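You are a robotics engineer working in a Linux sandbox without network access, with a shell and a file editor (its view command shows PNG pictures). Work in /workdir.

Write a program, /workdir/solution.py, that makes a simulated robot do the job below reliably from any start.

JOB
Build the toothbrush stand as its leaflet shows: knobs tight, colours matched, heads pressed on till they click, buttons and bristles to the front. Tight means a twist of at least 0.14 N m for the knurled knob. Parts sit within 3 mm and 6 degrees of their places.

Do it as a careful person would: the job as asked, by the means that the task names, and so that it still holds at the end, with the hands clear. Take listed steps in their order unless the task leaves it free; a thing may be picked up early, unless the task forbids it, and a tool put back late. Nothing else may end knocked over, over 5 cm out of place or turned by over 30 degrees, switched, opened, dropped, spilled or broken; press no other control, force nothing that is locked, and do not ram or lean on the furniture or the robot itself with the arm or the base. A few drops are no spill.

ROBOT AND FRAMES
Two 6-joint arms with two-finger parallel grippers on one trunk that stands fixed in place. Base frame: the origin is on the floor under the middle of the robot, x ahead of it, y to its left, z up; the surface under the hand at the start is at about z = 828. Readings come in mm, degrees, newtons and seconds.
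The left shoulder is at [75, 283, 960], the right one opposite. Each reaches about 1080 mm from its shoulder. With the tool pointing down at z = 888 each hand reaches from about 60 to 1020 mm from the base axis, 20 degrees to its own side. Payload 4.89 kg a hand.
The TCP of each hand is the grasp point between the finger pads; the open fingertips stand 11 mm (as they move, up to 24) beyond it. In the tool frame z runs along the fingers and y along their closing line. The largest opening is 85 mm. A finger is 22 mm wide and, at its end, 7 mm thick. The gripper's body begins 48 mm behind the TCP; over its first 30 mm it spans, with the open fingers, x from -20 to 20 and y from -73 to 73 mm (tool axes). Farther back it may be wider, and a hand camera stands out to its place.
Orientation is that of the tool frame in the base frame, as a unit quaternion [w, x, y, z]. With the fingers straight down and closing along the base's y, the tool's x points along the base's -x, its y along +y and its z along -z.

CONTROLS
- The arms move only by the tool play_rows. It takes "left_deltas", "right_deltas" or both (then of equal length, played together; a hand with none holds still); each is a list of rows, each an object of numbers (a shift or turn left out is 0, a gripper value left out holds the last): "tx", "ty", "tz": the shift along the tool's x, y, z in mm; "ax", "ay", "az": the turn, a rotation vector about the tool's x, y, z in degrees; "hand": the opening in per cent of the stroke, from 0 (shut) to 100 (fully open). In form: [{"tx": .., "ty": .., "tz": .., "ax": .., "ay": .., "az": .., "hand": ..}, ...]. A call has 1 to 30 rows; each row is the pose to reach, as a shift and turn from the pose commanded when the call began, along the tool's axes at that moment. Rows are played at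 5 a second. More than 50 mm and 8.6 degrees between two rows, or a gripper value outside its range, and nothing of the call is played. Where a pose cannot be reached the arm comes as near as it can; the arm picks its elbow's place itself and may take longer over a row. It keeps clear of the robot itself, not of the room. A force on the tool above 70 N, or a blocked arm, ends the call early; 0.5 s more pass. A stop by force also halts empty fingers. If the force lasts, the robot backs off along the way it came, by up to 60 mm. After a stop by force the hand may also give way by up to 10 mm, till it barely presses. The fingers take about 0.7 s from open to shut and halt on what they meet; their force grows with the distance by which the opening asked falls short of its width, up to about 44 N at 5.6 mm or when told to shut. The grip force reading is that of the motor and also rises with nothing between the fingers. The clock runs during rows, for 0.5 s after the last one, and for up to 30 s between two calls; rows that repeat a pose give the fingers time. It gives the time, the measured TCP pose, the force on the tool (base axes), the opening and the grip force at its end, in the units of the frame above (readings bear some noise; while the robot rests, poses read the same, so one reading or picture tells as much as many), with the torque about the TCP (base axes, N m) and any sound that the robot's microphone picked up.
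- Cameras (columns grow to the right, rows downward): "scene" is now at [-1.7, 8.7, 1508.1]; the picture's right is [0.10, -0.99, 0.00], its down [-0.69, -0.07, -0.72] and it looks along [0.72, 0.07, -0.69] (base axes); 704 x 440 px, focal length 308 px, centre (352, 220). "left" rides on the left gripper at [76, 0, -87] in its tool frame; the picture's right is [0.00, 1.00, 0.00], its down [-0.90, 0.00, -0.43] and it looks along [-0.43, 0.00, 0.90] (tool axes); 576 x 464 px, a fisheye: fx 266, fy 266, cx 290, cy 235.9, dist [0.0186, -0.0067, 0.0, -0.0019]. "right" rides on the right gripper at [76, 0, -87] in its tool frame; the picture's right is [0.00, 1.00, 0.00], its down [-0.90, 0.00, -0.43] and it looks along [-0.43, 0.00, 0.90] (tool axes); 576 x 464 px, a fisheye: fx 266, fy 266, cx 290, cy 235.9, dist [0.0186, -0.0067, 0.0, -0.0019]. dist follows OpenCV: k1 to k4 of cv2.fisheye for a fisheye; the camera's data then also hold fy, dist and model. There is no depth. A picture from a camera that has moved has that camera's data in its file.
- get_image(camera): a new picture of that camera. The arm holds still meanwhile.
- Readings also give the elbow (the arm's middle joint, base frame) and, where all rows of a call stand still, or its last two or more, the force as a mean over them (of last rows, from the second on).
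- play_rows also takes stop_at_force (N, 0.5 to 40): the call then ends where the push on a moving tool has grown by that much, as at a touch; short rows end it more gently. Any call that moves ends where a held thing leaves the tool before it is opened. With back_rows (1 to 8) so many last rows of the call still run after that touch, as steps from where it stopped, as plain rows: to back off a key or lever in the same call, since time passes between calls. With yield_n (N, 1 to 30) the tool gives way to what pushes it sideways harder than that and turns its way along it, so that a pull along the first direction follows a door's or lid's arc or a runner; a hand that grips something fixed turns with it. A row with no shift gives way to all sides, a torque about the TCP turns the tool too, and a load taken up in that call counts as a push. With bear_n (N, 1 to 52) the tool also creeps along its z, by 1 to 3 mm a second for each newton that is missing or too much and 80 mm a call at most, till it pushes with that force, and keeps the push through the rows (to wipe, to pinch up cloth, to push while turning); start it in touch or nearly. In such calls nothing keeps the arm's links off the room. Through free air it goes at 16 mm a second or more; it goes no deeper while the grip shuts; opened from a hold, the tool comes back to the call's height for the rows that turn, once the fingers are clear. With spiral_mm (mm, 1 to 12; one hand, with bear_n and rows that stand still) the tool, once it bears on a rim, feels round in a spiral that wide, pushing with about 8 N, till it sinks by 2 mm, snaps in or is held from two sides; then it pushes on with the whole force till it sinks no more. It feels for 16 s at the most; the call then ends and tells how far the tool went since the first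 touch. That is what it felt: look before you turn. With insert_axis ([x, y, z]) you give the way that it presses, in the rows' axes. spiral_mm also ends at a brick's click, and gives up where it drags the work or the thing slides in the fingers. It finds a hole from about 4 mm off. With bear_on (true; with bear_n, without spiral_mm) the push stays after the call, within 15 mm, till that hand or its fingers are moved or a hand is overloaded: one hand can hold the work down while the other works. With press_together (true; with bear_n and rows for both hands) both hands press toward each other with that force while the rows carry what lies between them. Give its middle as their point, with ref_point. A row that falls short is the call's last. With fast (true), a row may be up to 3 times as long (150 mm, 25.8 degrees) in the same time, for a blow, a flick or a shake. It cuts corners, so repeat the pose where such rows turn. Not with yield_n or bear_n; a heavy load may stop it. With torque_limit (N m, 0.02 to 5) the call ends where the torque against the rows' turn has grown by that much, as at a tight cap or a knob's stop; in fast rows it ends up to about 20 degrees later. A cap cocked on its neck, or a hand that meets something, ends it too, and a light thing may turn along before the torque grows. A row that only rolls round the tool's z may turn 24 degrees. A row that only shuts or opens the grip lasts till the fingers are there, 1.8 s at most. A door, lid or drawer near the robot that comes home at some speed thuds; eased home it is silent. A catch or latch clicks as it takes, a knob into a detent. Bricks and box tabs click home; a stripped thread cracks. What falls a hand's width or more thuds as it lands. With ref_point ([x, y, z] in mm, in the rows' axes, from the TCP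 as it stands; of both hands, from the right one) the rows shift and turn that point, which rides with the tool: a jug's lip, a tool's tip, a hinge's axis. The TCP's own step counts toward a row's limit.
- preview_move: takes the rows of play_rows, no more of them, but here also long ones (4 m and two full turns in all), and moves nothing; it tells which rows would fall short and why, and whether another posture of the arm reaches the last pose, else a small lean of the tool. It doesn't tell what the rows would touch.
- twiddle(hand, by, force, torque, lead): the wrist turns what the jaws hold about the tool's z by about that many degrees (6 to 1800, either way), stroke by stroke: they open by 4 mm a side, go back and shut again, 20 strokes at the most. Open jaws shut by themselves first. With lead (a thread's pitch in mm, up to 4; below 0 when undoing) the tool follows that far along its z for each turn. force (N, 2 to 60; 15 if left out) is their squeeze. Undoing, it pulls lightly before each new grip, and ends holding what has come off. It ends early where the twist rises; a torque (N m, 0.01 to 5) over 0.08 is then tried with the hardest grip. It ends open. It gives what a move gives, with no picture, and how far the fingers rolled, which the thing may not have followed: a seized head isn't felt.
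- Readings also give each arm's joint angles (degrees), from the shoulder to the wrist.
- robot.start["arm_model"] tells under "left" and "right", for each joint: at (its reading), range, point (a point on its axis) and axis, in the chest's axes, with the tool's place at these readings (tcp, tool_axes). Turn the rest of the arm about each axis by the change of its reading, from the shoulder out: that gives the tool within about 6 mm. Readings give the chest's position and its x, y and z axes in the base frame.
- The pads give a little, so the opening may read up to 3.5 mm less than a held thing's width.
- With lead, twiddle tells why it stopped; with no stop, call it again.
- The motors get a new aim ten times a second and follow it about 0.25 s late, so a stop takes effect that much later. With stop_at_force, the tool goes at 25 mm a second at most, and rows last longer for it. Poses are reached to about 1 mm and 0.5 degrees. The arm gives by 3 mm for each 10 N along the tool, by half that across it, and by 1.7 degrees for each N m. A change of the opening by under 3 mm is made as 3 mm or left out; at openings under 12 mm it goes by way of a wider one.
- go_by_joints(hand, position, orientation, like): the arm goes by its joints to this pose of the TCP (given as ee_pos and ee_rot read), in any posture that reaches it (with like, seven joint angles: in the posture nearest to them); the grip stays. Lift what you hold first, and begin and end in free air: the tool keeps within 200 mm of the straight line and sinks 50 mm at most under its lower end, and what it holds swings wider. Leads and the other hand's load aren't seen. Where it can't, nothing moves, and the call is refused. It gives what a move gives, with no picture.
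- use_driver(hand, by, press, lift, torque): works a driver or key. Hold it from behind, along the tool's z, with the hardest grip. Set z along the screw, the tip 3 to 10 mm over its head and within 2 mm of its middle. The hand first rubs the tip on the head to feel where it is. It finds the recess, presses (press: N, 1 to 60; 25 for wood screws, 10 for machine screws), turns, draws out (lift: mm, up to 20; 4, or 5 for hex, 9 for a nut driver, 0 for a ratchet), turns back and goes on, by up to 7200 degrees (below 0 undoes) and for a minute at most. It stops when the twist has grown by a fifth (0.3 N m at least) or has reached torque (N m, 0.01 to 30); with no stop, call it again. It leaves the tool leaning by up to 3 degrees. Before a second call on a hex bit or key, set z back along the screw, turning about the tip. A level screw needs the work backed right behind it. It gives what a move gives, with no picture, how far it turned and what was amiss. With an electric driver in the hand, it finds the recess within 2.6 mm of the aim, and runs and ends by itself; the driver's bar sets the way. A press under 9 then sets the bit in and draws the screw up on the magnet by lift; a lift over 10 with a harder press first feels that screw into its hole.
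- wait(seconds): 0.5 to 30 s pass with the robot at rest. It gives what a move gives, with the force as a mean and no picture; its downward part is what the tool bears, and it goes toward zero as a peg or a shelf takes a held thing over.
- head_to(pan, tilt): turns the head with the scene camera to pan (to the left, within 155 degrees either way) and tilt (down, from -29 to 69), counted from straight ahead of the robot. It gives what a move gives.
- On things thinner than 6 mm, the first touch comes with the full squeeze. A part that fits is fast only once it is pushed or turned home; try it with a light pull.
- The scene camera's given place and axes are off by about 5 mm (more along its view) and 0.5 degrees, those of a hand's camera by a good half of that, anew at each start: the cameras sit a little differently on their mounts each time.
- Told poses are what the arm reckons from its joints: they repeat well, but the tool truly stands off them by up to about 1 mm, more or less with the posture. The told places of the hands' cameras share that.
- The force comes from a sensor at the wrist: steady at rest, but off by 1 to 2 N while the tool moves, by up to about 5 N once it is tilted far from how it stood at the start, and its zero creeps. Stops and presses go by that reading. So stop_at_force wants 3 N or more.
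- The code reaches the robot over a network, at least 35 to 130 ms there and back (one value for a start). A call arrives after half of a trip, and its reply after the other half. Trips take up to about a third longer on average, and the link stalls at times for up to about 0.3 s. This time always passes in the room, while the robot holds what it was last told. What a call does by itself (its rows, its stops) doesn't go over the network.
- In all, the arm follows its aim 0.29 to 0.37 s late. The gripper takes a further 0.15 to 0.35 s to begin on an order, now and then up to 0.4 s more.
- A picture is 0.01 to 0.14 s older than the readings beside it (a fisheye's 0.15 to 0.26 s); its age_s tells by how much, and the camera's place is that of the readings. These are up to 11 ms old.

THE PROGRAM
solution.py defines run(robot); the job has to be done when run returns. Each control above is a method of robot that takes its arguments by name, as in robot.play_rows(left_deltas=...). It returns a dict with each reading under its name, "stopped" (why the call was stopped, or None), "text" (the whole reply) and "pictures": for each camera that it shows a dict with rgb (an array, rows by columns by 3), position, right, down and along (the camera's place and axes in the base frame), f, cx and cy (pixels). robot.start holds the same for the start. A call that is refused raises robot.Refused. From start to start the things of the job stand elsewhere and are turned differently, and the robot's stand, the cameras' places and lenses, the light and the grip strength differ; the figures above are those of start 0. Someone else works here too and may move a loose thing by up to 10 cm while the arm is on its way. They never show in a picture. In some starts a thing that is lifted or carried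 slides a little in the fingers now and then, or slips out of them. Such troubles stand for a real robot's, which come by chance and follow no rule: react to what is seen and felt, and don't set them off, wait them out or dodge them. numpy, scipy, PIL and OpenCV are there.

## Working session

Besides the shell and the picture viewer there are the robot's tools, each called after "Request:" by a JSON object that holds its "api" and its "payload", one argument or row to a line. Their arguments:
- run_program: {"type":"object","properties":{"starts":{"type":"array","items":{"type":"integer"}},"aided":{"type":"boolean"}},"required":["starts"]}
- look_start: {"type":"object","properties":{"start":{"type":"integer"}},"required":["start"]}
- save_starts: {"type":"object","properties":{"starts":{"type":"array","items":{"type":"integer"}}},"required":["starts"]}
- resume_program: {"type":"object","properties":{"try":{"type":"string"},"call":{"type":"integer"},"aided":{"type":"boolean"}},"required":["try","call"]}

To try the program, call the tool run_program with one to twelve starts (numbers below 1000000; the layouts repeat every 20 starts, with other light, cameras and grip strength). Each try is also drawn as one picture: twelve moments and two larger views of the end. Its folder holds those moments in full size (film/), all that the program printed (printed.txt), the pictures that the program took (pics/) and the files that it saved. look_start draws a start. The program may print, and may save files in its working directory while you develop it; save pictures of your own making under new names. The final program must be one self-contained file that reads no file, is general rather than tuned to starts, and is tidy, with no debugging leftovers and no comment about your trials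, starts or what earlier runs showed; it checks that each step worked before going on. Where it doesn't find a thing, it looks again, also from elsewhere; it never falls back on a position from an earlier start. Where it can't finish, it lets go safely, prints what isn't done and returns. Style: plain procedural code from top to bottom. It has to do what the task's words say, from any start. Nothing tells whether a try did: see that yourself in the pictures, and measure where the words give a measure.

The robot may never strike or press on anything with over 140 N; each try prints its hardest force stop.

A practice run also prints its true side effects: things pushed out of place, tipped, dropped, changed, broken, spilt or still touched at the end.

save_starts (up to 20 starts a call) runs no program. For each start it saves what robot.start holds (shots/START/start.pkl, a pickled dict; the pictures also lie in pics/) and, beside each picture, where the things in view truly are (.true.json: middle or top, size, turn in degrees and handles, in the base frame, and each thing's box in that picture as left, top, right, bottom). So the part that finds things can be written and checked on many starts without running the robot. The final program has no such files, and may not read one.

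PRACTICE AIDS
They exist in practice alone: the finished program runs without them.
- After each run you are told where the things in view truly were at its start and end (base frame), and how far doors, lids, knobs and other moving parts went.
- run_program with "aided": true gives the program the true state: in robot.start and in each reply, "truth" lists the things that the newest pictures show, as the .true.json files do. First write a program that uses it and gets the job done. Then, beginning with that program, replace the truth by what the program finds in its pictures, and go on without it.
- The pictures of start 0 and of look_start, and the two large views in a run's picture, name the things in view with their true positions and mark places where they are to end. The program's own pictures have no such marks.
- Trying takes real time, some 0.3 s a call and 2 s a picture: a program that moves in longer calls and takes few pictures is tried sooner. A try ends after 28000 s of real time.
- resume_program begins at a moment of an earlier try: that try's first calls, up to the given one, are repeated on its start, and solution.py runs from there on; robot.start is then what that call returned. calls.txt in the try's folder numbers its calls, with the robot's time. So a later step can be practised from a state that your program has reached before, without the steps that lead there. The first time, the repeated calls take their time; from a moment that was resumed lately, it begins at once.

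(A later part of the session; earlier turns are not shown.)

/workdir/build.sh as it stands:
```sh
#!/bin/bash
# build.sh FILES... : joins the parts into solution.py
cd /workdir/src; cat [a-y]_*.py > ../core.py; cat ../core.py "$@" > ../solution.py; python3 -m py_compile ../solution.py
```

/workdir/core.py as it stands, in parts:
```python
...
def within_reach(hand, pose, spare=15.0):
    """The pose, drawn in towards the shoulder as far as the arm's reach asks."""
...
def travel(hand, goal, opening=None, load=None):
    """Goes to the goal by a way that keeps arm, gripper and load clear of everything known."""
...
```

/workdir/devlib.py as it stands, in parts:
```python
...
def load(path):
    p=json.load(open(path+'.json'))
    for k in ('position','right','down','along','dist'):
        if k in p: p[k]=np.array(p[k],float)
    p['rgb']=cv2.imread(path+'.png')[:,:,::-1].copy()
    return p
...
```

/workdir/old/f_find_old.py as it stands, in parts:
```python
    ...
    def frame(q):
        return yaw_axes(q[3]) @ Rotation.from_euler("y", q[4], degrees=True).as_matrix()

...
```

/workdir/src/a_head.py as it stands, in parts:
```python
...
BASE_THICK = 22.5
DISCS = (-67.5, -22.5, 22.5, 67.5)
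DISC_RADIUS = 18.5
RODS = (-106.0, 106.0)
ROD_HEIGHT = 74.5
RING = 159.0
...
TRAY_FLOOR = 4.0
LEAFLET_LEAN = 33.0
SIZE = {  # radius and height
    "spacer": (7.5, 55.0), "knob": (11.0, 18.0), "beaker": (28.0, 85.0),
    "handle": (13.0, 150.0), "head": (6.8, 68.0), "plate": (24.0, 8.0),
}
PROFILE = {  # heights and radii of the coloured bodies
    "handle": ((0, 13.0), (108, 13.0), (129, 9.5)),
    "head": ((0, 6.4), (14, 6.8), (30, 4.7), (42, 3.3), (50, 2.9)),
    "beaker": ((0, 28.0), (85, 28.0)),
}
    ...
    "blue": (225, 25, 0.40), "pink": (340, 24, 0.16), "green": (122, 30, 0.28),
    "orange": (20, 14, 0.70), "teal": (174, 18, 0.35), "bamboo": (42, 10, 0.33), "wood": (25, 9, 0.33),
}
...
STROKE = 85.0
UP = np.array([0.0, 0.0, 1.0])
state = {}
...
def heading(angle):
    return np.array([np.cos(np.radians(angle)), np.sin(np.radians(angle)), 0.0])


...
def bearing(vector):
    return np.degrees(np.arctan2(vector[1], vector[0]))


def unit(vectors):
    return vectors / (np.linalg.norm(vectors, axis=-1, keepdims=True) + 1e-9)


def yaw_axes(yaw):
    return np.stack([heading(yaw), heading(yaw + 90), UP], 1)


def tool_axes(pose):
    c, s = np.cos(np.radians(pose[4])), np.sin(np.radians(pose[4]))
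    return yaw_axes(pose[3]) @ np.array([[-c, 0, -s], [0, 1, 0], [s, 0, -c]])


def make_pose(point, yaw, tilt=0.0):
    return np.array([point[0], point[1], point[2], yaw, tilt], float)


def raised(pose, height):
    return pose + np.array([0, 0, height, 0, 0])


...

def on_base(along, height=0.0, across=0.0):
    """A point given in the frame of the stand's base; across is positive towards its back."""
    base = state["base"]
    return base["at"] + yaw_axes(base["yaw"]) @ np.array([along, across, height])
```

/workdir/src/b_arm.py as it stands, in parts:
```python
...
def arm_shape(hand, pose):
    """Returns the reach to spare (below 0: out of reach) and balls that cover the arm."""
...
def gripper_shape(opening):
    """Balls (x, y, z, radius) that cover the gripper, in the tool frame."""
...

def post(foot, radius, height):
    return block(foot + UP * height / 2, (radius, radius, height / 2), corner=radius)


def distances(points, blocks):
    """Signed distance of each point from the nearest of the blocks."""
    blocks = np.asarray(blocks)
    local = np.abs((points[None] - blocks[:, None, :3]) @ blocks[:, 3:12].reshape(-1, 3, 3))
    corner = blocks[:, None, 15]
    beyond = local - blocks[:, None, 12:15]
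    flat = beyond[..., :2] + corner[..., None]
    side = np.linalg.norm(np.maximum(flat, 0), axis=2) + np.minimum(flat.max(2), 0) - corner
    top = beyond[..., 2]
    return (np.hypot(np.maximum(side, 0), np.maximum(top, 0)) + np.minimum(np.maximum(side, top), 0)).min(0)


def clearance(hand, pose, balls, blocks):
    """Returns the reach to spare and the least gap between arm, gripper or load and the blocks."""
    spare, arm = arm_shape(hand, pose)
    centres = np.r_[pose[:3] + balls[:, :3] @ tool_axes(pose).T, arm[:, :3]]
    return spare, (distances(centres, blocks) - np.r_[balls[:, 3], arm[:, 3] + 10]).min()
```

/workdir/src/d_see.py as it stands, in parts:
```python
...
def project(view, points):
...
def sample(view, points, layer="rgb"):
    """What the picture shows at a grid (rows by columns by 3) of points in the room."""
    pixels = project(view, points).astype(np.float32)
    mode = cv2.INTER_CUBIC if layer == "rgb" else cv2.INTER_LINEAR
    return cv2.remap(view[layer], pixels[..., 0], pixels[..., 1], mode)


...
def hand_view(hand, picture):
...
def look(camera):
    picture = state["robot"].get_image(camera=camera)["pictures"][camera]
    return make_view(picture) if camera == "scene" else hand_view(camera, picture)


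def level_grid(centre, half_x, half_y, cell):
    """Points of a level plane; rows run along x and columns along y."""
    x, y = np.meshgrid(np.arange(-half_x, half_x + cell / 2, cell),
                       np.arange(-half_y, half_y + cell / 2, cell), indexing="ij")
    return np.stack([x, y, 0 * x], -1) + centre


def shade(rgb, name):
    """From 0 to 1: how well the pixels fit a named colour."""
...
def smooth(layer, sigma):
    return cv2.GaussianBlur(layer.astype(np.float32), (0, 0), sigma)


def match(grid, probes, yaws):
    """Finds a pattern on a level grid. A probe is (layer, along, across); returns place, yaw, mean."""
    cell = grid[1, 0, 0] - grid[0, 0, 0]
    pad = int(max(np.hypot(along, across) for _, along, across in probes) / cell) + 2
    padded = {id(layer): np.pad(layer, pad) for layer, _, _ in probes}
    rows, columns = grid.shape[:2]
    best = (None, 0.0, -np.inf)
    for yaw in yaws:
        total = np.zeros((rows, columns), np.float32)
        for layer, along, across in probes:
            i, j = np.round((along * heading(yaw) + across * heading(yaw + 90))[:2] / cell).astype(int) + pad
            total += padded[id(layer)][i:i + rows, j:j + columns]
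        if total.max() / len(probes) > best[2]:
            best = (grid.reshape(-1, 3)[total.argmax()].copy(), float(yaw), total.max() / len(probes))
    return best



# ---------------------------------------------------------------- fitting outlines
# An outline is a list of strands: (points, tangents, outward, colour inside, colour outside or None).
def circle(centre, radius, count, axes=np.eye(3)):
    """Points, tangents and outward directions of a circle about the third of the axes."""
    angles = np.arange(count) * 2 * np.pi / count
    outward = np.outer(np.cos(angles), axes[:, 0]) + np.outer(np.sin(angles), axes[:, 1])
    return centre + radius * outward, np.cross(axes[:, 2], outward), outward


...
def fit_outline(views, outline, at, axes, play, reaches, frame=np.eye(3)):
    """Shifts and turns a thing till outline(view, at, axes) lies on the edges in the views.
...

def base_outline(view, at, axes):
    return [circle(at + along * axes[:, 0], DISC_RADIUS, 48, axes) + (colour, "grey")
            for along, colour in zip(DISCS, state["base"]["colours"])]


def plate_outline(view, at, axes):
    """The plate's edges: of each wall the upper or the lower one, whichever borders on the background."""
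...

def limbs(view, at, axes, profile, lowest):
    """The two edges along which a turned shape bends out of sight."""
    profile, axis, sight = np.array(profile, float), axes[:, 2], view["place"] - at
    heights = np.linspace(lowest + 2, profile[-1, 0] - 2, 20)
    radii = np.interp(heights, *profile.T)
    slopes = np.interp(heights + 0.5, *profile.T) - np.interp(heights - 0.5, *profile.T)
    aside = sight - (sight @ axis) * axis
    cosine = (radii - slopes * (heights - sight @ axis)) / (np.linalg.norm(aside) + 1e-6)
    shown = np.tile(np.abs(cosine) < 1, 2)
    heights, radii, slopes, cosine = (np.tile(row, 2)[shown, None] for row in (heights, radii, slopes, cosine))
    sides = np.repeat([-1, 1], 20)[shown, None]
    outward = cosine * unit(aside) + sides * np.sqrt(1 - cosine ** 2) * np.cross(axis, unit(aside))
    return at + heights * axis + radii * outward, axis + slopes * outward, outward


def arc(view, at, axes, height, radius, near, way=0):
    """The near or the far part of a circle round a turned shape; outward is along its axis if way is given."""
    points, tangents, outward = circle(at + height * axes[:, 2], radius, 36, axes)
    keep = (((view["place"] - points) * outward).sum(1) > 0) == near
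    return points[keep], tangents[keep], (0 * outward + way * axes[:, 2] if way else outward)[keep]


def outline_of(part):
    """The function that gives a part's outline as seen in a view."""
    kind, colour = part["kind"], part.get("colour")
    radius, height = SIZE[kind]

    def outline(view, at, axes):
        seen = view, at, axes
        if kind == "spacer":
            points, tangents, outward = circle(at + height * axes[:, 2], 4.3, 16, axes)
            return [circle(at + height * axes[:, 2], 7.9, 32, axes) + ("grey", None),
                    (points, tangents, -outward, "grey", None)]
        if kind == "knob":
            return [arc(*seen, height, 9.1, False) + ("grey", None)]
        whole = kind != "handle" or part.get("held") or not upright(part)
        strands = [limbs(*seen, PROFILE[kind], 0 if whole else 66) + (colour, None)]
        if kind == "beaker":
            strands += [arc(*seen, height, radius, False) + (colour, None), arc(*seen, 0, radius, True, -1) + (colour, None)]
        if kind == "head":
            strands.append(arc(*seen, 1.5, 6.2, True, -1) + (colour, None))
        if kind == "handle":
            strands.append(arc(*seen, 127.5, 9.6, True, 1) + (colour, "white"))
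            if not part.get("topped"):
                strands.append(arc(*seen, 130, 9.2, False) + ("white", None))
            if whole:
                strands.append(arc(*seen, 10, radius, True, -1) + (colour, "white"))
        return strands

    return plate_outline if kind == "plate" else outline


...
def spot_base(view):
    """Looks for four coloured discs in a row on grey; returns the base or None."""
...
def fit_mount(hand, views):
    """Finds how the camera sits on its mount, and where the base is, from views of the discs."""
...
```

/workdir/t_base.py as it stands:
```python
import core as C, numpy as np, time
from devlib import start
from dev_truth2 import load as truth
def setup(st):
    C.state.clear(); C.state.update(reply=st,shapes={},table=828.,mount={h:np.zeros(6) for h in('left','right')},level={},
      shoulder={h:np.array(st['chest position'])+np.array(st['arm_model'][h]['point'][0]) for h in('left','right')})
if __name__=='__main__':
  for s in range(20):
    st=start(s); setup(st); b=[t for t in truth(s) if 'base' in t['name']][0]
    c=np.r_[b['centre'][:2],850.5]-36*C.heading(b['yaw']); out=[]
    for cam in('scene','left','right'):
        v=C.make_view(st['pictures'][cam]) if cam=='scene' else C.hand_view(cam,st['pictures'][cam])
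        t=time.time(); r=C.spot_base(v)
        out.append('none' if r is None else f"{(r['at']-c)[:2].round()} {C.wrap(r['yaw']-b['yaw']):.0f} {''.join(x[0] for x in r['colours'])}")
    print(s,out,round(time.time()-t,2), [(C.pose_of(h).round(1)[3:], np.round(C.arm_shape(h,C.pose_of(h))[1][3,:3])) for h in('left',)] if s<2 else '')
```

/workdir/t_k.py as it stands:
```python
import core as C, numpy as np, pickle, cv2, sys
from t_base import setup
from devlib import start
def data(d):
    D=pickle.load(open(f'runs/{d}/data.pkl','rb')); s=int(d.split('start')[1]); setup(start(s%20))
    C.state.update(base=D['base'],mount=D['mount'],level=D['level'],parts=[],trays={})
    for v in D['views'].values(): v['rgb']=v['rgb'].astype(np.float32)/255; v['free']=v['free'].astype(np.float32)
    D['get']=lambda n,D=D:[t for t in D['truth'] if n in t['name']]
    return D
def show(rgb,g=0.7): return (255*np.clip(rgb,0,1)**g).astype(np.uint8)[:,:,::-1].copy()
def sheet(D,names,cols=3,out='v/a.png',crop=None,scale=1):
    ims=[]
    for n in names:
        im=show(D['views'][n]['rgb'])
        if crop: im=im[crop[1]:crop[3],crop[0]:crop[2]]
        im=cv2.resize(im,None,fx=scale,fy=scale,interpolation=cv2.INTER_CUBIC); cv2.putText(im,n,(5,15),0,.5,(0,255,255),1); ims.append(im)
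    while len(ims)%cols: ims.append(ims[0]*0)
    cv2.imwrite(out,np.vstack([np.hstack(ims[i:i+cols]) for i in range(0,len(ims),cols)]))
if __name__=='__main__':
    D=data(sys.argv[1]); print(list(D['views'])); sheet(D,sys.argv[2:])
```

```bash
cd /workdir && df -h . | tail -1 && mkdir -p old/src2 && cp src/* old/src2/ && python3 - <<'E'
s=open('src/a_head.py').read()
s=s.replace('LEAFLET_LEAN = 33.0\n','TRAY_HALF = (130.0, 100.0)\nTRAY_RIM = 18.0\n')
s=s.replace('''"head": ((0, 6.4), (14, 6.8), (30, 4.7), (42, 3.3), (50, 2.9)),''','''"head": ((0, 6.5), (14, 7.0), (30, 4.9), (42, 3.5), (50, 3.1)),''')
s=s.replace('''"handle": ((0, 13.0), (108, 13.0), (129, 9.5)),''','''"handle": ((0, 13.0), (108, 13.0), (128, 9.6)),''')
s=s.replace(''' "wood": (25, 9, 0.33),''','')
s=s.replace('''def on_base(''','''def yaw_of(part):
    return bearing(part["axes"][:, 0])


def name_of(part):
    return " ".join(filter(None, (part.get("colour"), part["kind"])))


def on_base(''')
open('src/a_head.py','w').write(s)

s=open('src/b_arm.py').read()
s=s.replace('''def post(foot, radius, height):
    return block(foot + UP * height / 2, (radius, radius, height / 2), corner=radius)
''','''def post(foot, radius, height, axes=np.eye(3)):
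    return block(foot + axes[:, 2] * height / 2, (radius, radius, height / 2), corner=radius, axes=axes)
''')
s=s.replace('''    """Signed distance of each point from the nearest of the blocks."""
    blocks = np.asarray(blocks)
''','''    """Signed distance of each point (columns) from each block (rows)."""
''')
s=s.replace('''    return (np.hypot(np.maximum(side, 0), np.maximum(top, 0)) + np.minimum(np.maximum(side, top), 0)).min(0)
''','''    return np.hypot(np.maximum(side, 0), np.maximum(top, 0)) + np.minimum(np.maximum(side, top), 0)
''')
a=s.index('def clearance')
s=s[:a]+'''def clearance(hand, pose, balls, blocks):
    """Returns the reach to spare and the least gap (30 at most) between arm, gripper or load and the blocks."""
    spare, arm = arm_shape(hand, pose)
    centres = pose[:3] + balls[:, :3] @ tool_axes(pose).T
    gap = min(30.0, (distances(arm[:, :3], blocks) - arm[:, 3]).min() - 10)
    near = blocks[distances(centres[::7], blocks).min(1) < 130]
    if len(near):
        gap = min(gap, (distances(centres, near) - balls[:, 3]).min())
    return spare, gap
'''
open('src/b_arm.py','w').write(s)

s=open('src/d_see.py').read()
s=s.replace('''            strands.append(arc(*seen, 127.5, 9.6, True, 1) + (colour, "white"))''','''            strands.append(arc(*seen, 128, 9.6, True, 1) + (colour, "grey"))''')
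s=s.replace('''arc(*seen, 130, 9.2, False) + ("white", None))''','''arc(*seen, 130, 9.2, False) + ("grey", None))''')
s=s.replace('''arc(*seen, 10, radius, True, -1) + (colour, "white"))''','''arc(*seen, 8, radius, True, -1) + (colour, "grey"))''')
s=s.replace('''(colour, None)]
        if kind == "beaker"''','''(colour, None)]
        if kind == "beaker"''')
s=s.replace('''    kind, colour = part["kind"], part.get("colour")
''','''    kind, colour = part["kind"], part.get("colour", "teal")
''')
s=s.replace('''def base_outline(view, at, axes):
    return [circle(at + along * axes[:, 0], DISC_RADIUS, 48, axes) + (colour, "grey")
            for along, colour in zip(DISCS, state["base"]["colours"])]


''','')
s=s.replace('''def limbs(view''','''def stand_outline(view, at, axes):
    """The discs on the base, or the plate once it hides them."""
    if parts_of("plate", placed=True):
        return plate_outline(view, at + SIZE["spacer"][1] * axes[:, 2], axes)
    return [circle(at + along * axes[:, 0], DISC_RADIUS, 48, axes) + (colour, "grey")
            for along, colour in zip(DISCS, state["base"]["colours"])]


def limbs(view''')
s=s.replace('''    pixels = project(view, points).astype(np.float32)
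    mode''','''    if layer not in view:
        view[layer] = shade(view["rgb"], layer).astype(np.float32)
    pixels = project(view, points).astype(np.float32)
    mode''')
s=s.replace('''    """What the picture shows at a grid (rows by columns by 3) of points in the room."""''','''    """What the picture, or its layer of a named colour, shows at a grid (rows by columns by 3) of points."""''')
s=s.replace("return best\n\n\n\n#","return best\n\n\n#")
open('src/d_see.py','w').write(s)
E
cat > src/e_world.py <<'E'


# ---------------------------------------------------------------- what stands where
# A part is a dict: kind, colour, at (the middle of its foot), axes (x along the stand's row, z its
# own axis) and, as the job goes on, held (by which hand), grip, seat and placed.

def parts_of(kind, **having):
    return [part for part in state["parts"]
            if part["kind"] == kind and all(part.get(key, False) == value for key, value in having.items())]


def part_blocks(part):
    radius, height = SIZE[part["kind"]]
    at, axes = part["at"], part["axes"]
    if part["kind"] == "plate":
        return [block(at + axes[:, 2] * height / 2, (120, radius, height / 2), axes=axes)]
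    if part["kind"] == "handle":
        return [post(at, radius, 116, axes), post(at, 11, 130, axes), post(at, 2.5, height, axes)]
    if part["kind"] == "head":
        return [post(at, radius, height, axes), block(at + axes @ (0, -6, 61), (7, 5, 7), axes=axes)]
    return [post(at, radius, height, axes)]


def load_shape(part):
    """Balls that cover a held part, in the tool frame."""
    radius, height = SIZE[part["kind"]]
    if part["kind"] == "plate":
        points, radius = [(x, y, 4) for x in range(-115, 116, 10) for y in (-19, 0, 19)], 5.0
    else:
        points = [(0, 0, z) for z in np.linspace(0.7 * radius, height - radius, int(height / radius) + 1)]
    offset, axes = part["grip"]
    return np.c_[offset + np.array(points) @ axes.T, np.full(len(points), radius)]


def base_block():
    return block(on_base(36, -BASE_THICK / 2), (162, 45, BASE_THICK / 2), state["base"]["yaw"])


def floor_under(points):
    """The height of the counter, tray floor or base under the points."""
    flat = np.reshape(points, (-1, 3)) * (1, 1, 0) + UP * (state["table"] + 1)
    floor = np.full(len(flat), state["table"])
    supports = [(block(tray["at"], TRAY_HALF + (50,), tray["yaw"]), TRAY_FLOOR) for tray in state["trays"].values()]
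    for support, height in supports + [(base_block(), BASE_THICK)]:
        floor[distances(flat, support[None])[0] < 0] = state["table"] + height
    return floor.reshape(np.shape(points)[:-1])


def obstacles(without=()):
    """What the hands keep clear of: all that is known, and the room behind and beside the trays."""
    table = state["table"]
    blocks = [block((900, 0, table - 200), (520, 1500, 200))]
    if "base" in state:
        blocks += [base_block(), post(on_base(RING), 32, 5)] + [post(on_base(along), 3, ROD_HEIGHT) for along in RODS]
    for part in state["parts"]:
        if "at" in part and not part.get("held") and not any(part is other for other in without):
            blocks += part_blocks(part)
    for hand, tray in state["trays"].items():
        beside = -234 if hand == "left" else 300
        for centre, half in (((-128, 0), (2, 100, TRAY_RIM)), ((128, 0), (2, 100, TRAY_RIM)),
                             ((0, -98), (130, 2, TRAY_RIM)), ((0, 98), (130, 2, TRAY_RIM)),
                             ((0, 0), TRAY_HALF + (TRAY_FLOOR,)),
                             ((0, 260), (300, 100, 220)), ((beside, 0), (100, 160, 255))):
            blocks.append(block(tray["at"] + yaw_axes(tray["yaw"])[:, :2] @ centre, half, tray["yaw"]))
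    return np.array(blocks)


def park(hand):
    travel(hand, make_pose((380, 400 if hand == "left" else -400, state["table"] + 320), 0))


def use(hand):
    """Gets the other hand out of the way."""
    if state["working"] != hand:
        park("right" if hand == "left" else "left")
        state["working"] = hand


def viewpoint(hand, point, distance, yaw, tilt=0.0):
    """A free pose within reach whose tool points at the point from about that far away."""
    pose = make_pose(point, yaw, tilt)
    pose[:3] -= distance * tool_axes(pose)[:, 2]
    blocks = obstacles()
    balls = np.r_[gripper_shape(STROKE), carried(hand)]
    for height in range(0, 260, 15):
        tried = within_reach(hand, raised(pose, height), 25)
        if clearance(hand, tried, balls, blocks)[1] > 22:
            break
    return tried


def look_around(hand, point, looks):
    """Views of a point; each look is a yaw (inwards for either hand), a tilt and a distance."""
    use(hand)
    views = []
    for yaw, tilt, distance in looks:
        pose = viewpoint(hand, point, distance, yaw if hand == "left" else -yaw, tilt)
        travel(hand, pose, None if len(carried(hand)) else STROKE)
        views.append(look(hand))
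    return views
E
cat > src/f_find.py <<'E'


# ---------------------------------------------------------------- finding the parts

def blend(views, grid, name):
    """How well the named colour fits at the grid's points, averaged over the views that see them."""
    total, seen = 0.03, 0.1
    for view in views:
        free = sample(view, grid, "free")
        total, seen = total + sample(view, grid, name) * free, seen + free
    return smooth(total / seen, 1)


def floor_grid(centre, spread, cell):
    grid = level_grid(centre, spread, spread, cell)
    grid[..., 2] = floor_under(grid)
    return grid


def peaks(grid, score, apart, least):
    """The best few places on a grid, some way apart."""
    score, found = score.copy(), []
    while len(found) < 4 and score.max() > least:
        found.append((grid.reshape(-1, 3)[score.argmax()].copy(), score.max()))
        score[np.linalg.norm((grid - found[-1][0])[..., :2], axis=2) < apart] = -1
    return found


def spot_tray(views, near, colour):
    """A tray of the given colour."""
    grid = level_grid(np.r_[near[:2], state["table"] + TRAY_RIM - 4], 270, 300, 3.0)
    inside = blend(views, grid, colour)
    outside = 1 - inside
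    rim = [(sign * TRAY_HALF[0], across, sign, 0) for sign in (-1, 1) for across in (-80, -50, -20, 10, 30)]
    rim += [(along, -TRAY_HALF[1], 0, -1) for along in range(-105, 106, 30)]
    probes = [(layer, along + out * x, across + out * y)
              for along, across, x, y in rim for layer, out in ((inside, -4), (outside, 6))]
    at, yaw, score = match(grid, probes, range(-120, -59, 2))
    return {"at": np.r_[at[:2], state["table"]], "yaw": yaw} if score > 0.7 else None


def spot_plate(views, near, spread):
    """Where the plate may be if it lies level, its foot as high as the given point."""
    grid = level_grid(near + UP * SIZE["plate"][1], spread + 130, spread + 130, 2.5)
    wood = blend(views, grid, "bamboo")
    other = 1 - wood
    probes = [(wood, along, across) for along in (-115, -92, -45, 0, 45, 92, 115) for across in (-19, 19)]
    probes += [(other, along, across) for along in (-92, -30, 30, 92) for across in (-31, 31)]
    probes += [(other, along, across) for along in (-127, 127) + DISCS for across in (-4, 4)]
    at, yaw, score = match(grid, probes, range(-180, 0, 3))
    return [(at - UP * SIZE["plate"][1], yaw_axes(yaw))] if score > 0.6 else []


def body_likeness(views, part, feet, axis):
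    """How well a handle, head or beaker with its foot at each of the points fits the views."""
    profile = np.array(PROFILE[part["kind"]])
    colour = part.get("colour", "teal")
    heights = {"handle": (35, 55, 108, 122), "head": (4, 14, 26), "beaker": (8, 42, 78)}[part["kind"]]
    total, seen = 0.0, 0.3
    for view in views:
        for height in heights:
            centres = feet + height * axis
            aside = unit(np.cross(axis, centres - view["place"]))
            inner, outer = 0.5 * np.interp(height, *profile.T) * aside, (SIZE[part["kind"]][0] + 5) * aside
            fit = sum(sample(view, centres + side * inner, colour) - 0.7 * sample(view, centres + side * outer, colour)
                      for side in (-1, 1)) / 2
            free = sample(view, centres, "free")
            total, seen = total + fit * free, seen + free
    return smooth(total / seen, 1)


def top_likeness(views, kind, feet):
    """How well the shiny top of a spacer or knob with its foot at each of the points fits the views."""
    cell = feet[1, 0, 0] - feet[0, 0, 0]
    inner, outer = (3.9, 7.8) if kind == "spacer" else (-1, 9.7)
    radii = np.linalg.norm(level_grid(np.zeros(3), round(outer + 3), round(outer + 3), cell), axis=2)
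    pattern = (np.clip(outer - radii + 0.5, 0, 1) * np.clip(radii - inner + 0.5, 0, 1)).astype(np.float32)
    pattern -= pattern.mean()
    tops, total, seen = feet + UP * SIZE[kind][1], 0.01, 0.04
    for view in views:
        free = sample(view, tops, "free")
        total, seen = total + np.sqrt(np.clip(sample(view, tops).min(2), 0, 0.75)) * free, seen + free
    picture = np.pad((total / seen).astype(np.float32), len(pattern) // 2, mode="edge")
    contrast = cv2.matchTemplate(picture, pattern, cv2.TM_CCORR) / (pattern ** 2).sum()
    return cv2.matchTemplate(picture, pattern, cv2.TM_CCOEFF_NORMED) * np.clip(contrast / 0.12, 0, 1)


def crowded(part, at, axes):
    """Whether the part, put there, would stand inside another."""
    others = [block for other in state["parts"] if other is not part and "at" in other and not other.get("held")
              for block in part_blocks(other)]
    points = at + np.outer((0.25, 0.5, 0.75), axes[:, 2]) * SIZE[part["kind"]][1]
    return bool(others) and distances(points, np.array(others)).min() < 2


def find_upright(views, part, near, spread):
    """Looks for the part standing near a point; notes where it is and returns whether it was found."""
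    kind = part["kind"]
    if kind == "plate":
        guesses, play = spot_plate(views, near, spread), (8, 8, 5, 0.3, 0.3, 5)
    else:
        feet = floor_grid(near, spread + 12, 2.0 if kind in PROFILE else 1.0)
        likeness = body_likeness(views, part, feet, UP) if kind in PROFILE else top_likeness(views, kind, feet)
        axes = yaw_axes(yaw_of(part) if "axes" in part else -90.0)
        guesses = [(foot, axes) for foot, _ in peaks(feet, likeness, SIZE[kind][0] + 5, 0.4)]
        play = (8, 8, 0, 0, 0, 0)
    for at, axes in guesses:
        if not crowded(part, at, axes):
            trial = dict(part, axes=axes)
            at, axes, share, _ = fit_outline(views, outline_of(trial), at, axes, play,
                                             (8, 4, 2) if kind in PROFILE or kind == "plate" else (3, 1.5))
            if share > 0.4:
                part.update(at=at, axes=axes)
                return True
    return False
E
cat > t_find.py <<'E'
from t_k import *
from t_fit import tpart
import time
for d in ['006_start4','007_start8','007_start12','007_start17','007_start18']:
    D=data(d); V=D['views']; T=[p for p in map(tpart,D['truth']) if p]
    C.state['parts']=[dict(kind=k,colour=c) for k in('handle','head') for c in C.COLOURS]+[dict(kind=k) for k in('plate','beaker','spacer','spacer','knob','knob')]
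    _f=C.fit_outline; L=[]
    def f(*a,**k):
        r=_f(*a,**k); L.append(round(r[2],2)); return r
    C.fit_outline=f
    for hand,col,names,kinds in(('right','white',['Ra','Rb','Rc'],('handle','head')),('left','black',['Lb','Lc','Ld'],('plate','beaker','spacer','knob'))):
        vs=[V[n] for n in names]; t=time.time()
        tray=C.spot_tray(vs,C.on_base(0)+[0,330 if hand=='left' else -330,0],col); C.state['trays'][hand]=tray; print(d,hand,tray,round(time.time()-t,2))
        for p in C.state['parts']:
            if p['kind'] not in kinds: continue
            L.clear(); t=time.time(); ok=C.find_upright(vs,p,tray['at']+C.UP*18*(p['kind']=='plate'),135); t=time.time()-t
            if not ok: print('   MISS',p,L); continue
            q=min([q for q in T if q['kind']==p['kind'] and p.get('colour',q['colour'])==q['colour']],key=lambda q:np.linalg.norm(q['at']-p['at']))
            print('  ',C.name_of(p),(p['at']-q['at']).round(1),L,f'{t:.2f}',end=';')
        print()
    C.fit_outline=_f
E
./build.sh z_none.py && python3 t_find.py
```

```text
/dev/vda        252G  2.1G   80G   3% /
006_start4 right None 0.08Traceback (most recent call last):
  File "/workdir/t_find.py", line 16, in <module>
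    L.clear(); t=time.time(); ok=C.find_upright(vs,p,tray['at']+C.UP*18*(p['kind']=='plate'),135); t=time.time()-t
                                                     ~~~~^^^^^^
TypeError: 'NoneType' object is not subscriptable
```

```bash
cd /workdir && cat > t_tray.py <<'E'
from t_k import *
ims=[]
_m=C.match
def m(*a):
    r=_m(*a); print(np.round(r[0]),r[1],round(r[2],2)); return r
C.match=m
for d in ['006_start4','007_start8','007_start12','007_start17','007_start18']:
    D=data(d); V=D['views']; vs=[V[n] for n in('Ra','Rb','Rc')]
    near=C.on_base(0)+[0,-330,0]; C.spot_tray(vs,near,'white'); print('   ',np.mean([t['centre'] for t in D['get']('brush h')],0),D['get']('handle')[0]['yaw'])
    g=C.level_grid(np.r_[near[:2],842],270,300,3.)
    ims.append(np.vstack([show(C.sample(vs[0],g))[::-1,::-1],show(np.dstack([C.blend(vs,g,'white')]*3))[::-1,::-1]]))
cv2.imwrite('v/a.png',cv2.resize(np.hstack(ims),None,fx=1.6,fy=1.6))
E
python3 t_tray.py
```

```text
[ 827. -406.  842.] -84.0 0.66
    [ 821.875 -403.5    886.5  ] -88.0
[ 656. -347.  842.] -96.0 0.83
    [ 657.375 -346.125  886.5  ] -96.0
[ 621. -298.  842.] -92.0 0.74
    [ 622.375 -297.5    886.5  ] -90.0
[ 669. -306.  842.] -84.0 0.86
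    [ 669.625 -306.125  886.5  ] -84.0
[ 661. -343.  842.] -94.0 0.76
    [ 663.  -342.   886.5] -93.0
```

View /workdir/v/a.png

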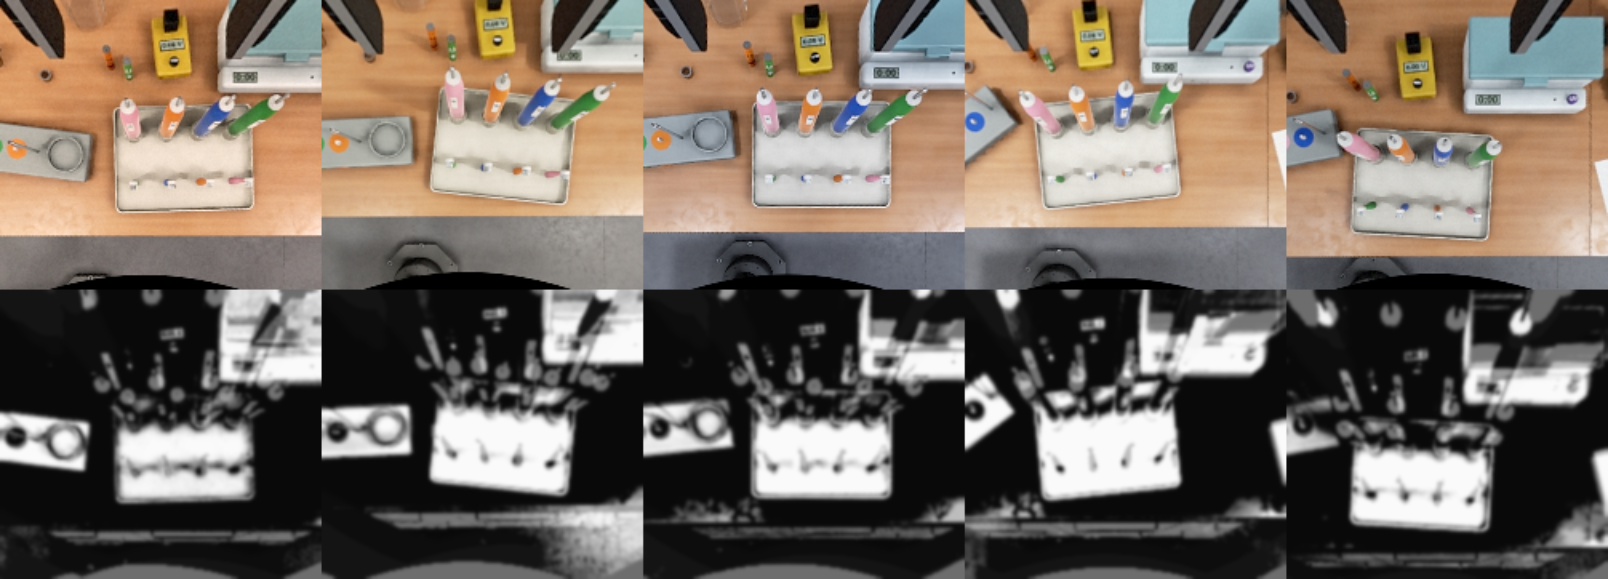

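```bash
cd /workdir && sed -i 's/for layer, out in ((inside, -4), (outside, 6))\]/for layer, out in ((inside, -7), (outside, 6))]/' src/f_find.py && sed -i "s/'white'/'grey'/g" t_tray.py t_find.py && ./build.sh z_none.py && python3 t_tray.py && python3 t_find.py
```

```text
[ 824. -406.  842.] -88.0 0.78
    [ 821.875 -403.5    886.5  ] -88.0
[ 656. -344.  842.] -96.0 0.92
    [ 657.375 -346.125  886.5  ] -96.0
[ 618. -298.  842.] -90.0 0.92
    [ 622.375 -297.5    886.5  ] -90.0
[ 666. -306.  842.] -84.0 0.96
    [ 669.625 -306.125  886.5  ] -84.0
[ 661. -340.  842.] -94.0 0.94
    [ 663.  -342.   886.5] -93.0
006_start4 right {'at': array([ 823.57980678, -405.84209599,  828.        ]), 'yaw': -88.0} 0.08
   blue handle [ 0.5 -1.1  0. ] [np.float64(0.7)] 0.19;   pink handle [ 0.4 -0.7  0. ] [np.float64(0.82)] 0.19;   green handle [ 0.1 -1.2  0. ] [np.float64(0.63)] 0.19;   orange handle [ 1. -1.  0.] [np.float64(0.73)] 0.19;   MISS {'kind': 'head', 'colour': 'blue'} []
   pink head [ 1.3  0.7 -0. ] [np.float64(0.85)] 0.12;   green head [ 1.3 -0.7 -0. ] [np.float64(0.66)] 0.12;   orange head [ 1.4  0.2 -0. ] [np.float64(0.31), np.float64(0.69)] 0.14;
006_start4 left {'at': array([808.57980678, 251.15790401, 828.        ]), 'yaw': -92.0} 0.08
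   plate [ 0.7  0.4 -0.1] [np.float64(0.85)] 0.19;   beaker [0.3 0.  0.5] [np.float64(0.86)] 0.16;   spacer [0.5 0.2 0.5] [np.float64(0.86)] 0.14;   spacer [0.2 0.1 0.5] [np.float64(0.2), np.float64(0.13), np.float64(0.93)] 0.18;   knob [-0.4  0.6 -0. ] [np.float64(0.85)] 0.15;   knob [ 0.9 -0.1  0. ] [np.float64(0.56)] 0.13;
007_start8 right {'at': array([ 655.82530895, -344.10428896,  828.        ]), 'yaw': -96.0} 0.07
   blue handle [-0.2  0.3  0. ] [np.float64(0.74)] 0.19;   pink handle [-1.   1.3  0. ] [np.float64(0.8)] 0.23;   green handle [-0.7  0.6  0. ] [np.float64(0.68)] 0.25;   orange handle [-0.7  1.3  0. ] [np.float64(0.74)] 0.21;   blue head [ 0.1 -0.1 -0. ] [np.float64(0.2), np.float64(0.51)] 0.14;   pink head [ 0.9  1.4 -0. ] [np.float64(0.83)] 0.12;   green head [-0.2 -0.7 -0. ] [np.float64(0.73)] 0.12;   orange head [ 0.   0.7 -0. ] [np.float64(0.23), np.float64(0.57)] 0.18;
007_start8 left {'at': array([664.82530895, 315.89571104, 828.        ]), 'yaw': -84.0} 0.1
   plate [0.1 0.5 0.2] [np.float64(0.93)] 0.19;   beaker [-0.8 -0.8  0.5] [np.float64(0.83)] 0.20;   spacer [-0.5 -0.4  0.5] [np.float64(0.92)] 0.18;   spacer [-1.2 -0.3  0.5] [np.float64(0.94)] 0.15;   knob [-0.3 -0.1  0. ] [np.float64(0.98)] 0.14;   knob [-0.3 -0.3  0. ] [np.float64(0.93)] 0.14;
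007_start12 right {'at': array([ 618.31722113, -297.91445579,  828.        ]), 'yaw': -90.0} 0.08
   blue handle [ 1.1 -0.4  0. ] [np.float64(0.72)] 0.26;   pink handle [1.6 0.3 0. ] [np.float64(0.89)] 0.22;   green handle [ 1.8 -0.5  0. ] [np.float64(0.68)] 0.20;   orange handle [ 1.3 -0.1  0. ] [np.float64(0.81)] 0.20;   MISS {'kind': 'head', 'colour': 'blue'} [np.float64(0.21), np.float64(0.21)]
   pink head [ 1.8  0.4 -0. ] [np.float64(0.84)] 0.14;   green head [ 2.5 -1.3 -0. ] [np.float64(0.82)] 0.12;   orange head [ 1.9 -0.3 -0. ] [np.float64(0.16), np.float64(0.16), np.float64(0.61)] 0.16;
007_start12 left {'at': array([621.31722113, 347.08554421, 828.        ]), 'yaw': -94.0} 0.08
   plate [0.8 1.2 0.4] [np.float64(0.9)] 0.22;   beaker [0.7 0.9 0.5] [np.float64(0.8)] 0.22;   spacer [0.2 0.3 0.5] [np.float64(0.5)] 0.18;   spacer [0.4 0.1 0.5] [np.float64(0.48)] 0.15;   knob [-0.6  0.6  0. ] [np.float64(0.97)] 0.14;   knob [0.1 0.6 0. ] [np.float64(0.91)] 0.13;
007_start17 right {'at': array([ 666.29061791, -306.11100227,  828.        ]), 'yaw': -84.0} 0.11
   blue handle [ 1. -1. -0.] [np.float64(0.76)] 0.17;   pink handle [0.4 0.1 0. ] [np.float64(0.81)] 0.14;   green handle [ 1.2 -0.9  0. ] [np.float64(0.6)] 0.14;   orange handle [ 0.8 -0.   0. ] [np.float64(0.72)] 0.16;   MISS {'kind': 'head', 'colour': 'blue'} [np.float64(0.35), np.float64(0.29)]
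   pink head [ 1.5 -0.3 -0. ] [np.float64(0.81)] 0.13;   green head [ 1.8 -1.7 -0. ] [np.float64(0.87)] 0.13;   MISS {'kind': 'head', 'colour': 'orange'} [np.float64(0.2), np.float64(0.25)]

007_start17 left {'at': array([666.29061791, 356.88899773, 828.        ]), 'yaw': -98.0} 0.07
   plate [-0.3 -0.3 -0.4] [np.float64(0.9)] 0.17;   MISS {'kind': 'beaker'} [np.float64(0.07)]
   spacer [ 0.5 -0.4  0.5] [np.float64(0.65)] 0.13;   spacer [-0.1 -0.8  0.5] [np.float64(0.74)] 0.13;   knob [-0.4 -0.9  0. ] [np.float64(0.88)] 0.12;   knob [-0.3 -0.1  0. ] [np.float64(0.41)] 0.12;
007_start18 right {'at': array([ 660.65546138, -340.13508349,  828.        ]), 'yaw': -94.0} 0.07
   blue handle [-0.1  0.6  0. ] [np.float64(0.7)] 0.19;   pink handle [-0.1  0.6  0. ] [np.float64(0.82)] 0.19;   green handle [0.3 0.6 0. ] [np.float64(0.67)] 0.19;   orange handle [0.6 0.5 0. ] [np.float64(0.69)] 0.19;   blue head [ 1.8 -0.3 -0. ] [np.float64(0.62)] 0.13;   pink head [ 2.5  1.2 -0. ] [np.float64(0.77)] 0.13;   green head [ 1.7 -0.8 -0. ] [np.float64(0.9)] 0.13;   MISS {'kind': 'head', 'colour': 'orange'} [np.float64(0.23)]

007_start18 left {'at': array([663.65546138, 301.86491651, 828.        ]), 'yaw': -96.0} 0.06
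   plate [-0.3  1.  -0.3] [np.float64(0.87)] 0.17;   beaker [-0.1  1.1  0.5] [np.float64(0.9)] 0.17;   spacer [-0.   0.   0.5] [np.float64(0.85)] 0.13;   spacer [-1.   0.9  0.5] [np.float64(0.92)] 0.13;   knob [-0.9  0.9  0. ] [np.float64(0.97)] 0.12;   knob [-1.1  0.3 -0. ] [np.float64(1.0)] 0.12;
```

```bash
cd /workdir && python3 - <<'E'
from t_k import *
D=data('007_start17'); print([t['centre'] for t in D['get']('beaker')],[ [t['centre'] for t in D['views'][k]['truth'] if 'beaker' in t['name']] for k in('P0','P3')])
sheet(D,['La','Lb','Lc','Ld'],cols=4,scale=.7)
E
cat runs/007_start17/calls.txt | head -30 | cut -c1-150; ls runs/007_start17/pics | grep png | tr '\n' ' '
```

```text
[[594.0, 311.0, 874.0]] [[[594.0, 311.0, 874.0]], [[594.0, 311.0, 874.0]]]
1 3.1 s play_rows
2 6.1 s play_rows
3 6.1 s get_image
4 8.8 s play_rows
5 8.8 s get_image
6 12.4 s play_rows
7 12.7 s get_image
8 15.2 s play_rows
9 15.3 s get_image
10 19.7 s play_rows
11 19.7 s get_image
12 23.3 s play_rows
13 23.4 s get_image
14 26.4 s play_rows
15 26.4 s get_image
16 30.2 s play_rows
17 30.2 s get_image
18 33.9 s play_rows
19 33.9 s get_image
20 36.3 s play_rows
21 36.4 s get_image
22 38.3 s play_rows
23 38.4 s get_image
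24 42.3 s play_rows
25 42.4 s get_image
26 49.0 s play_rows
27 49.0 s get_image
28 55.6 s play_rows
29 55.7 s get_image
30 56.8 s wait
000_left.png 000_right.png 000_scene.png 004_left.png 006_left.png 009_left.png 011_left.png 014_left.png 016_left.png 019_left.png 021_left.png 024_left.png 026_left.png 028_left.png 031_left.png 034_left.png 037_left.png 041_left.png 045_left.png 048_left.png 053_right.png 056_right.png 058_right.png 061_right.png 063_right.png 066_right.png 068_right.png 071_right.png 073_right.png 076_right.png 078_right.png 081_right.png 
```

View /workdir/v/a.png

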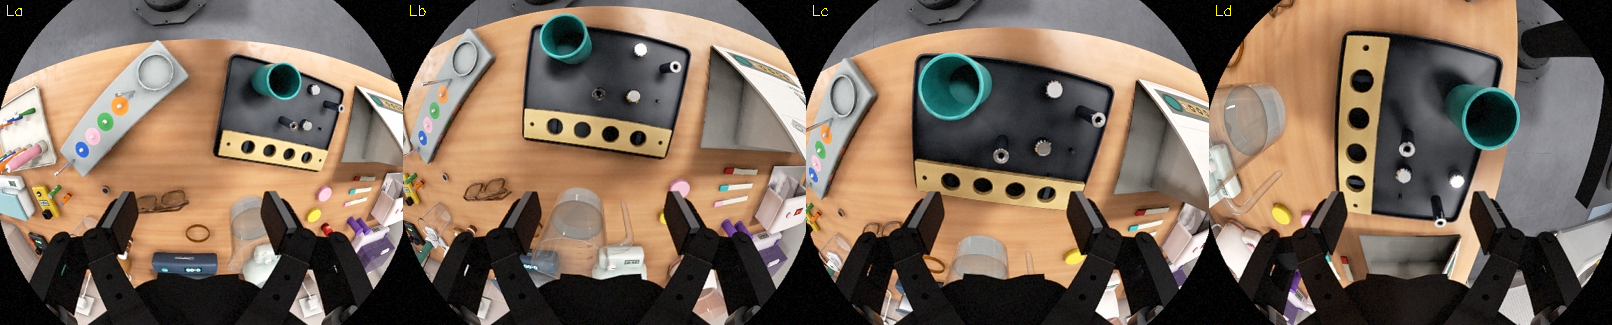

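```bash
cd /workdir && python3 - <<'E'
s=open('src/f_find.py').read()
s=s.replace('''    """How well the shiny top of a spacer or knob with its foot at each of the points fits the views."""''','''    """How well the bright top of a spacer, knob or beaker with its foot at each of the points fits the views."""''')
s=s.replace('''    inner, outer = (3.9, 7.8) if kind == "spacer" else (-1, 9.7)''','''    inner, outer = {"spacer": (3.9, 7.8), "knob": (-1, 9.7), "beaker": (23.5, 28.0)}[kind]''')
s=s.replace('''        free = sample(view, tops, "free")
        total, seen = total + np.sqrt(np.clip(sample(view, tops).min(2), 0, 0.75)) * free, seen + free
''','''        free, rgb = sample(view, tops, "free"), sample(view, tops)
        bright = rgb[..., 1] * sample(view, tops, "teal") if kind == "beaker" else rgb.min(2)
        total, seen = total + np.sqrt(np.clip(bright, 0, 0.75)) * free, seen + free
''')
s=s.replace('''        feet = floor_grid(near, spread + 12, 2.0 if kind in PROFILE else 1.0)
        likeness = body_likeness(views, part, feet, UP) if kind in PROFILE else top_likeness(views, kind, feet)
''','''        slim = kind in ("handle", "head")
        feet = floor_grid(near, spread + SIZE[kind][0] + 4, 2.0 if slim else 1.0)
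        likeness = body_likeness(views, part, feet, UP) if slim else top_likeness(views, kind, feet)
''')
s=s.replace("SIZE[kind][0] + 5, 0.4)]","SIZE[kind][0] + 5, 0.25 if kind in PROFILE else 0.4)]")
open('src/f_find.py','w').write(s)
s=open('src/d_see.py').read()
s=s.replace("arc(*seen, 1.5, 6.2, True, -1)","arc(*seen, 1.8, 5.8, True, -1)")
open('src/d_see.py','w').write(s)
E
sed -i 's/L.append(round(r\[2\],2))/L.append(round(float(r[2]),2))/' t_find.py
./build.sh z_none.py; python3 t_find.py | grep -o "beaker[^;]*;\|MISS.*"
cat > t_cal.py <<'E'
from t_k import *
import glob,time
from devlib import load
def pview(f,hand,opening=85):
    p=load(f[:-4]); ax=np.stack([p['right'],p['down'],p['along']],1)
    M=np.array([[0,1,0],[-.9035,0,-.4286],[-.4286,0,.9035]]).T; R=ax@M.T; tcp=p['position']-R@[76,0,-87]
    q=C.Rotation.from_matrix(R).as_quat(); C.state['reply']={hand+'_ee_pos':tcp,hand+'_ee_rot':np.r_[q[3],q[:3]],hand+'_opening':opening}
    return C.hand_view(hand,p)
if __name__=='__main__':
 for d in ['006_start4','007_start8','007_start12','007_start17','007_start18']:
    D=data(d); b=D['get']('base')[0]
    for hand in('left','right'):
        fs=sorted(glob.glob(f'runs/{d}/pics/*_{hand}.png'))[1:9]; old=D['mount'][hand].copy(); C.state['mount']=dict(left=np.zeros(6),right=np.zeros(6))
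        vs=[pview(f,hand) for f in fs]
        for sel in (range(8),(0,1,2,3,5,6)):
            C.state['table']=828.; C.state['mount'][hand]=np.zeros(6)
            C.state['base']=C.spot_base(vs[0]); t=time.time(); ok=C.fit_mount(hand,[vs[i] for i in sel]); B=C.state['base']
            print(d,hand,ok,(C.state['mount'][hand]-old).round(2),'base err',(B['at']+36*C.heading(B['yaw'])-b['centre']).round(1)[:2],B['at'][2].round(2),round(B['yaw'],2),round(time.time()-t,1))
        print('    tray',C.spot_tray(vs,C.on_base(0)+[0,330 if hand=='left' else -330,0],'black' if hand=='left' else 'grey'))
E
python3 t_cal.py
```

```text
MISS {'kind': 'head', 'colour': 'blue'} [0.26, 0.21, 0.18]
beaker [0.3 0.  0.5] [0.86] 0.23;
beaker [-0.8 -0.8  0.5] [0.84] 0.25;
MISS {'kind': 'head', 'colour': 'blue'} [0.19, 0.2]
beaker [0.7 0.9 0.5] [0.82] 0.26;
MISS {'kind': 'head', 'colour': 'blue'} [0.34, 0.32, 0.29]
MISS {'kind': 'head', 'colour': 'orange'} [0.2, 0.29, 0.19, 0.09]
beaker [ 0.3 -0.5  0.5] [0.91] 0.21;
MISS {'kind': 'head', 'colour': 'orange'} [0.23, 0.21, 0.21]
beaker [-0.1  1.1  0.5] [0.89] 0.20;
006_start4 left True [-0.01 -0.04  0.01 -0.01  0.   -0.  ] base err [-0.  -0.3] 850.34 -97.27 0.5
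006_start4 left True [ 0.26  0.   -0.14  0.   -0.05 -0.  ] base err [-0.1 -0.4] 850.42 -97.3 0.4
    tray {'at': array([808.49316314, 246.33260862, 827.9208425 ]), 'yaw': -94.0}
006_start4 right True [-0.06  0.01 -0.07  0.    0.02 -0.  ] base err [ 0.1 -1.6] 850.38 -97.18 0.5
006_start4 right True [-0.08 -0.17 -0.15 -0.04  0.04 -0.08] base err [ 0.1 -1.5] 850.37 -97.11 0.4
    tray None
007_start8 left True [-0.01  0.05 -0.01  0.01  0.    0.01] base err [0.  0.2] 850.36 -87.18 0.5
007_start8 left True [ 0.04  0.36  0.02  0.08 -0.02  0.06] base err [0.  0.3] 850.33 -87.22 0.4
    tray {'at': array([659.26896602, 312.20975036, 827.82827319]), 'yaw': -84.0}
007_start8 right True [ 0.02 -0.01  0.01 -0.   -0.    0.  ] base err [-0.4  0.9] 850.52 -87.19 0.5
007_start8 right True [-0.06 -0.36  0.15 -0.07  0.01 -0.02] base err [-0.4  0.9] 850.36 -87.17 0.4
    tray None
007_start12 left True [ 0.05  0.09  0.06  0.03 -0.01  0.  ] base err [-0.1  0.9] 850.71 -83.99 0.5
007_start12 left True [-0.01  0.72  0.01  0.16  0.    0.04] base err [-0.2  0.9] 850.81 -84.0 0.4
    tray {'at': array([627.08439572, 335.70010251, 828.3066154 ]), 'yaw': -94.0}
007_start12 right True [ 0.01 -0.02 -0.01 -0.01 -0.    0.  ] base err [0.  0.3] 850.74 -84.1 0.5
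007_start12 right True [-0.26 -0.2   0.06 -0.03  0.06 -0.06] base err [0.1 0.3] 850.67 -84.03 0.4
    tray None
007_start17 left True [ 0.09  0.   -0.   -0.   -0.03  0.02] base err [-0.8 -0.2] 850.09 127.74 0.4
007_start17 left True [ 0.35 -0.1   0.13 -0.01 -0.09  0.03] base err [-0.8 -0.2] 850.0 127.72 0.3
    tray None
007_start17 right True [ 0.02 -0.05  0.03 -0.01 -0.   -0.01] base err [ 0.3 -0.6] 850.73 127.75 0.5
007_start17 right True [-0.19 -0.33  0.06 -0.07  0.05 -0.06] base err [ 0.2 -0.6] 850.77 127.81 0.3
    tray {'at': array([ 675.29934376, -297.07418395,  828.27346188]), 'yaw': -84.0}
007_start18 left True [ 0.05  0.07 -0.01  0.02 -0.01 -0.  ] base err [-0.   0.3] 850.45 100.5 0.5
007_start18 left True [ 0.13 -0.19 -0.06 -0.03 -0.04  0.03] base err [0.  0.2] 850.45 100.46 0.4
    tray None
007_start18 right True [ 0.03 -0.02  0.   -0.01 -0.01 -0.  ] base err [0.1 0.3] 850.22 100.55 0.5
007_start18 right True [ 0.01 -0.49  0.09 -0.1  -0.   -0.02] base err [0.1 0.2] 850.1 100.56 0.4
    tray {'at': array([ 663.68767881, -334.14773783,  827.59640808]), 'yaw': -94.0}
```

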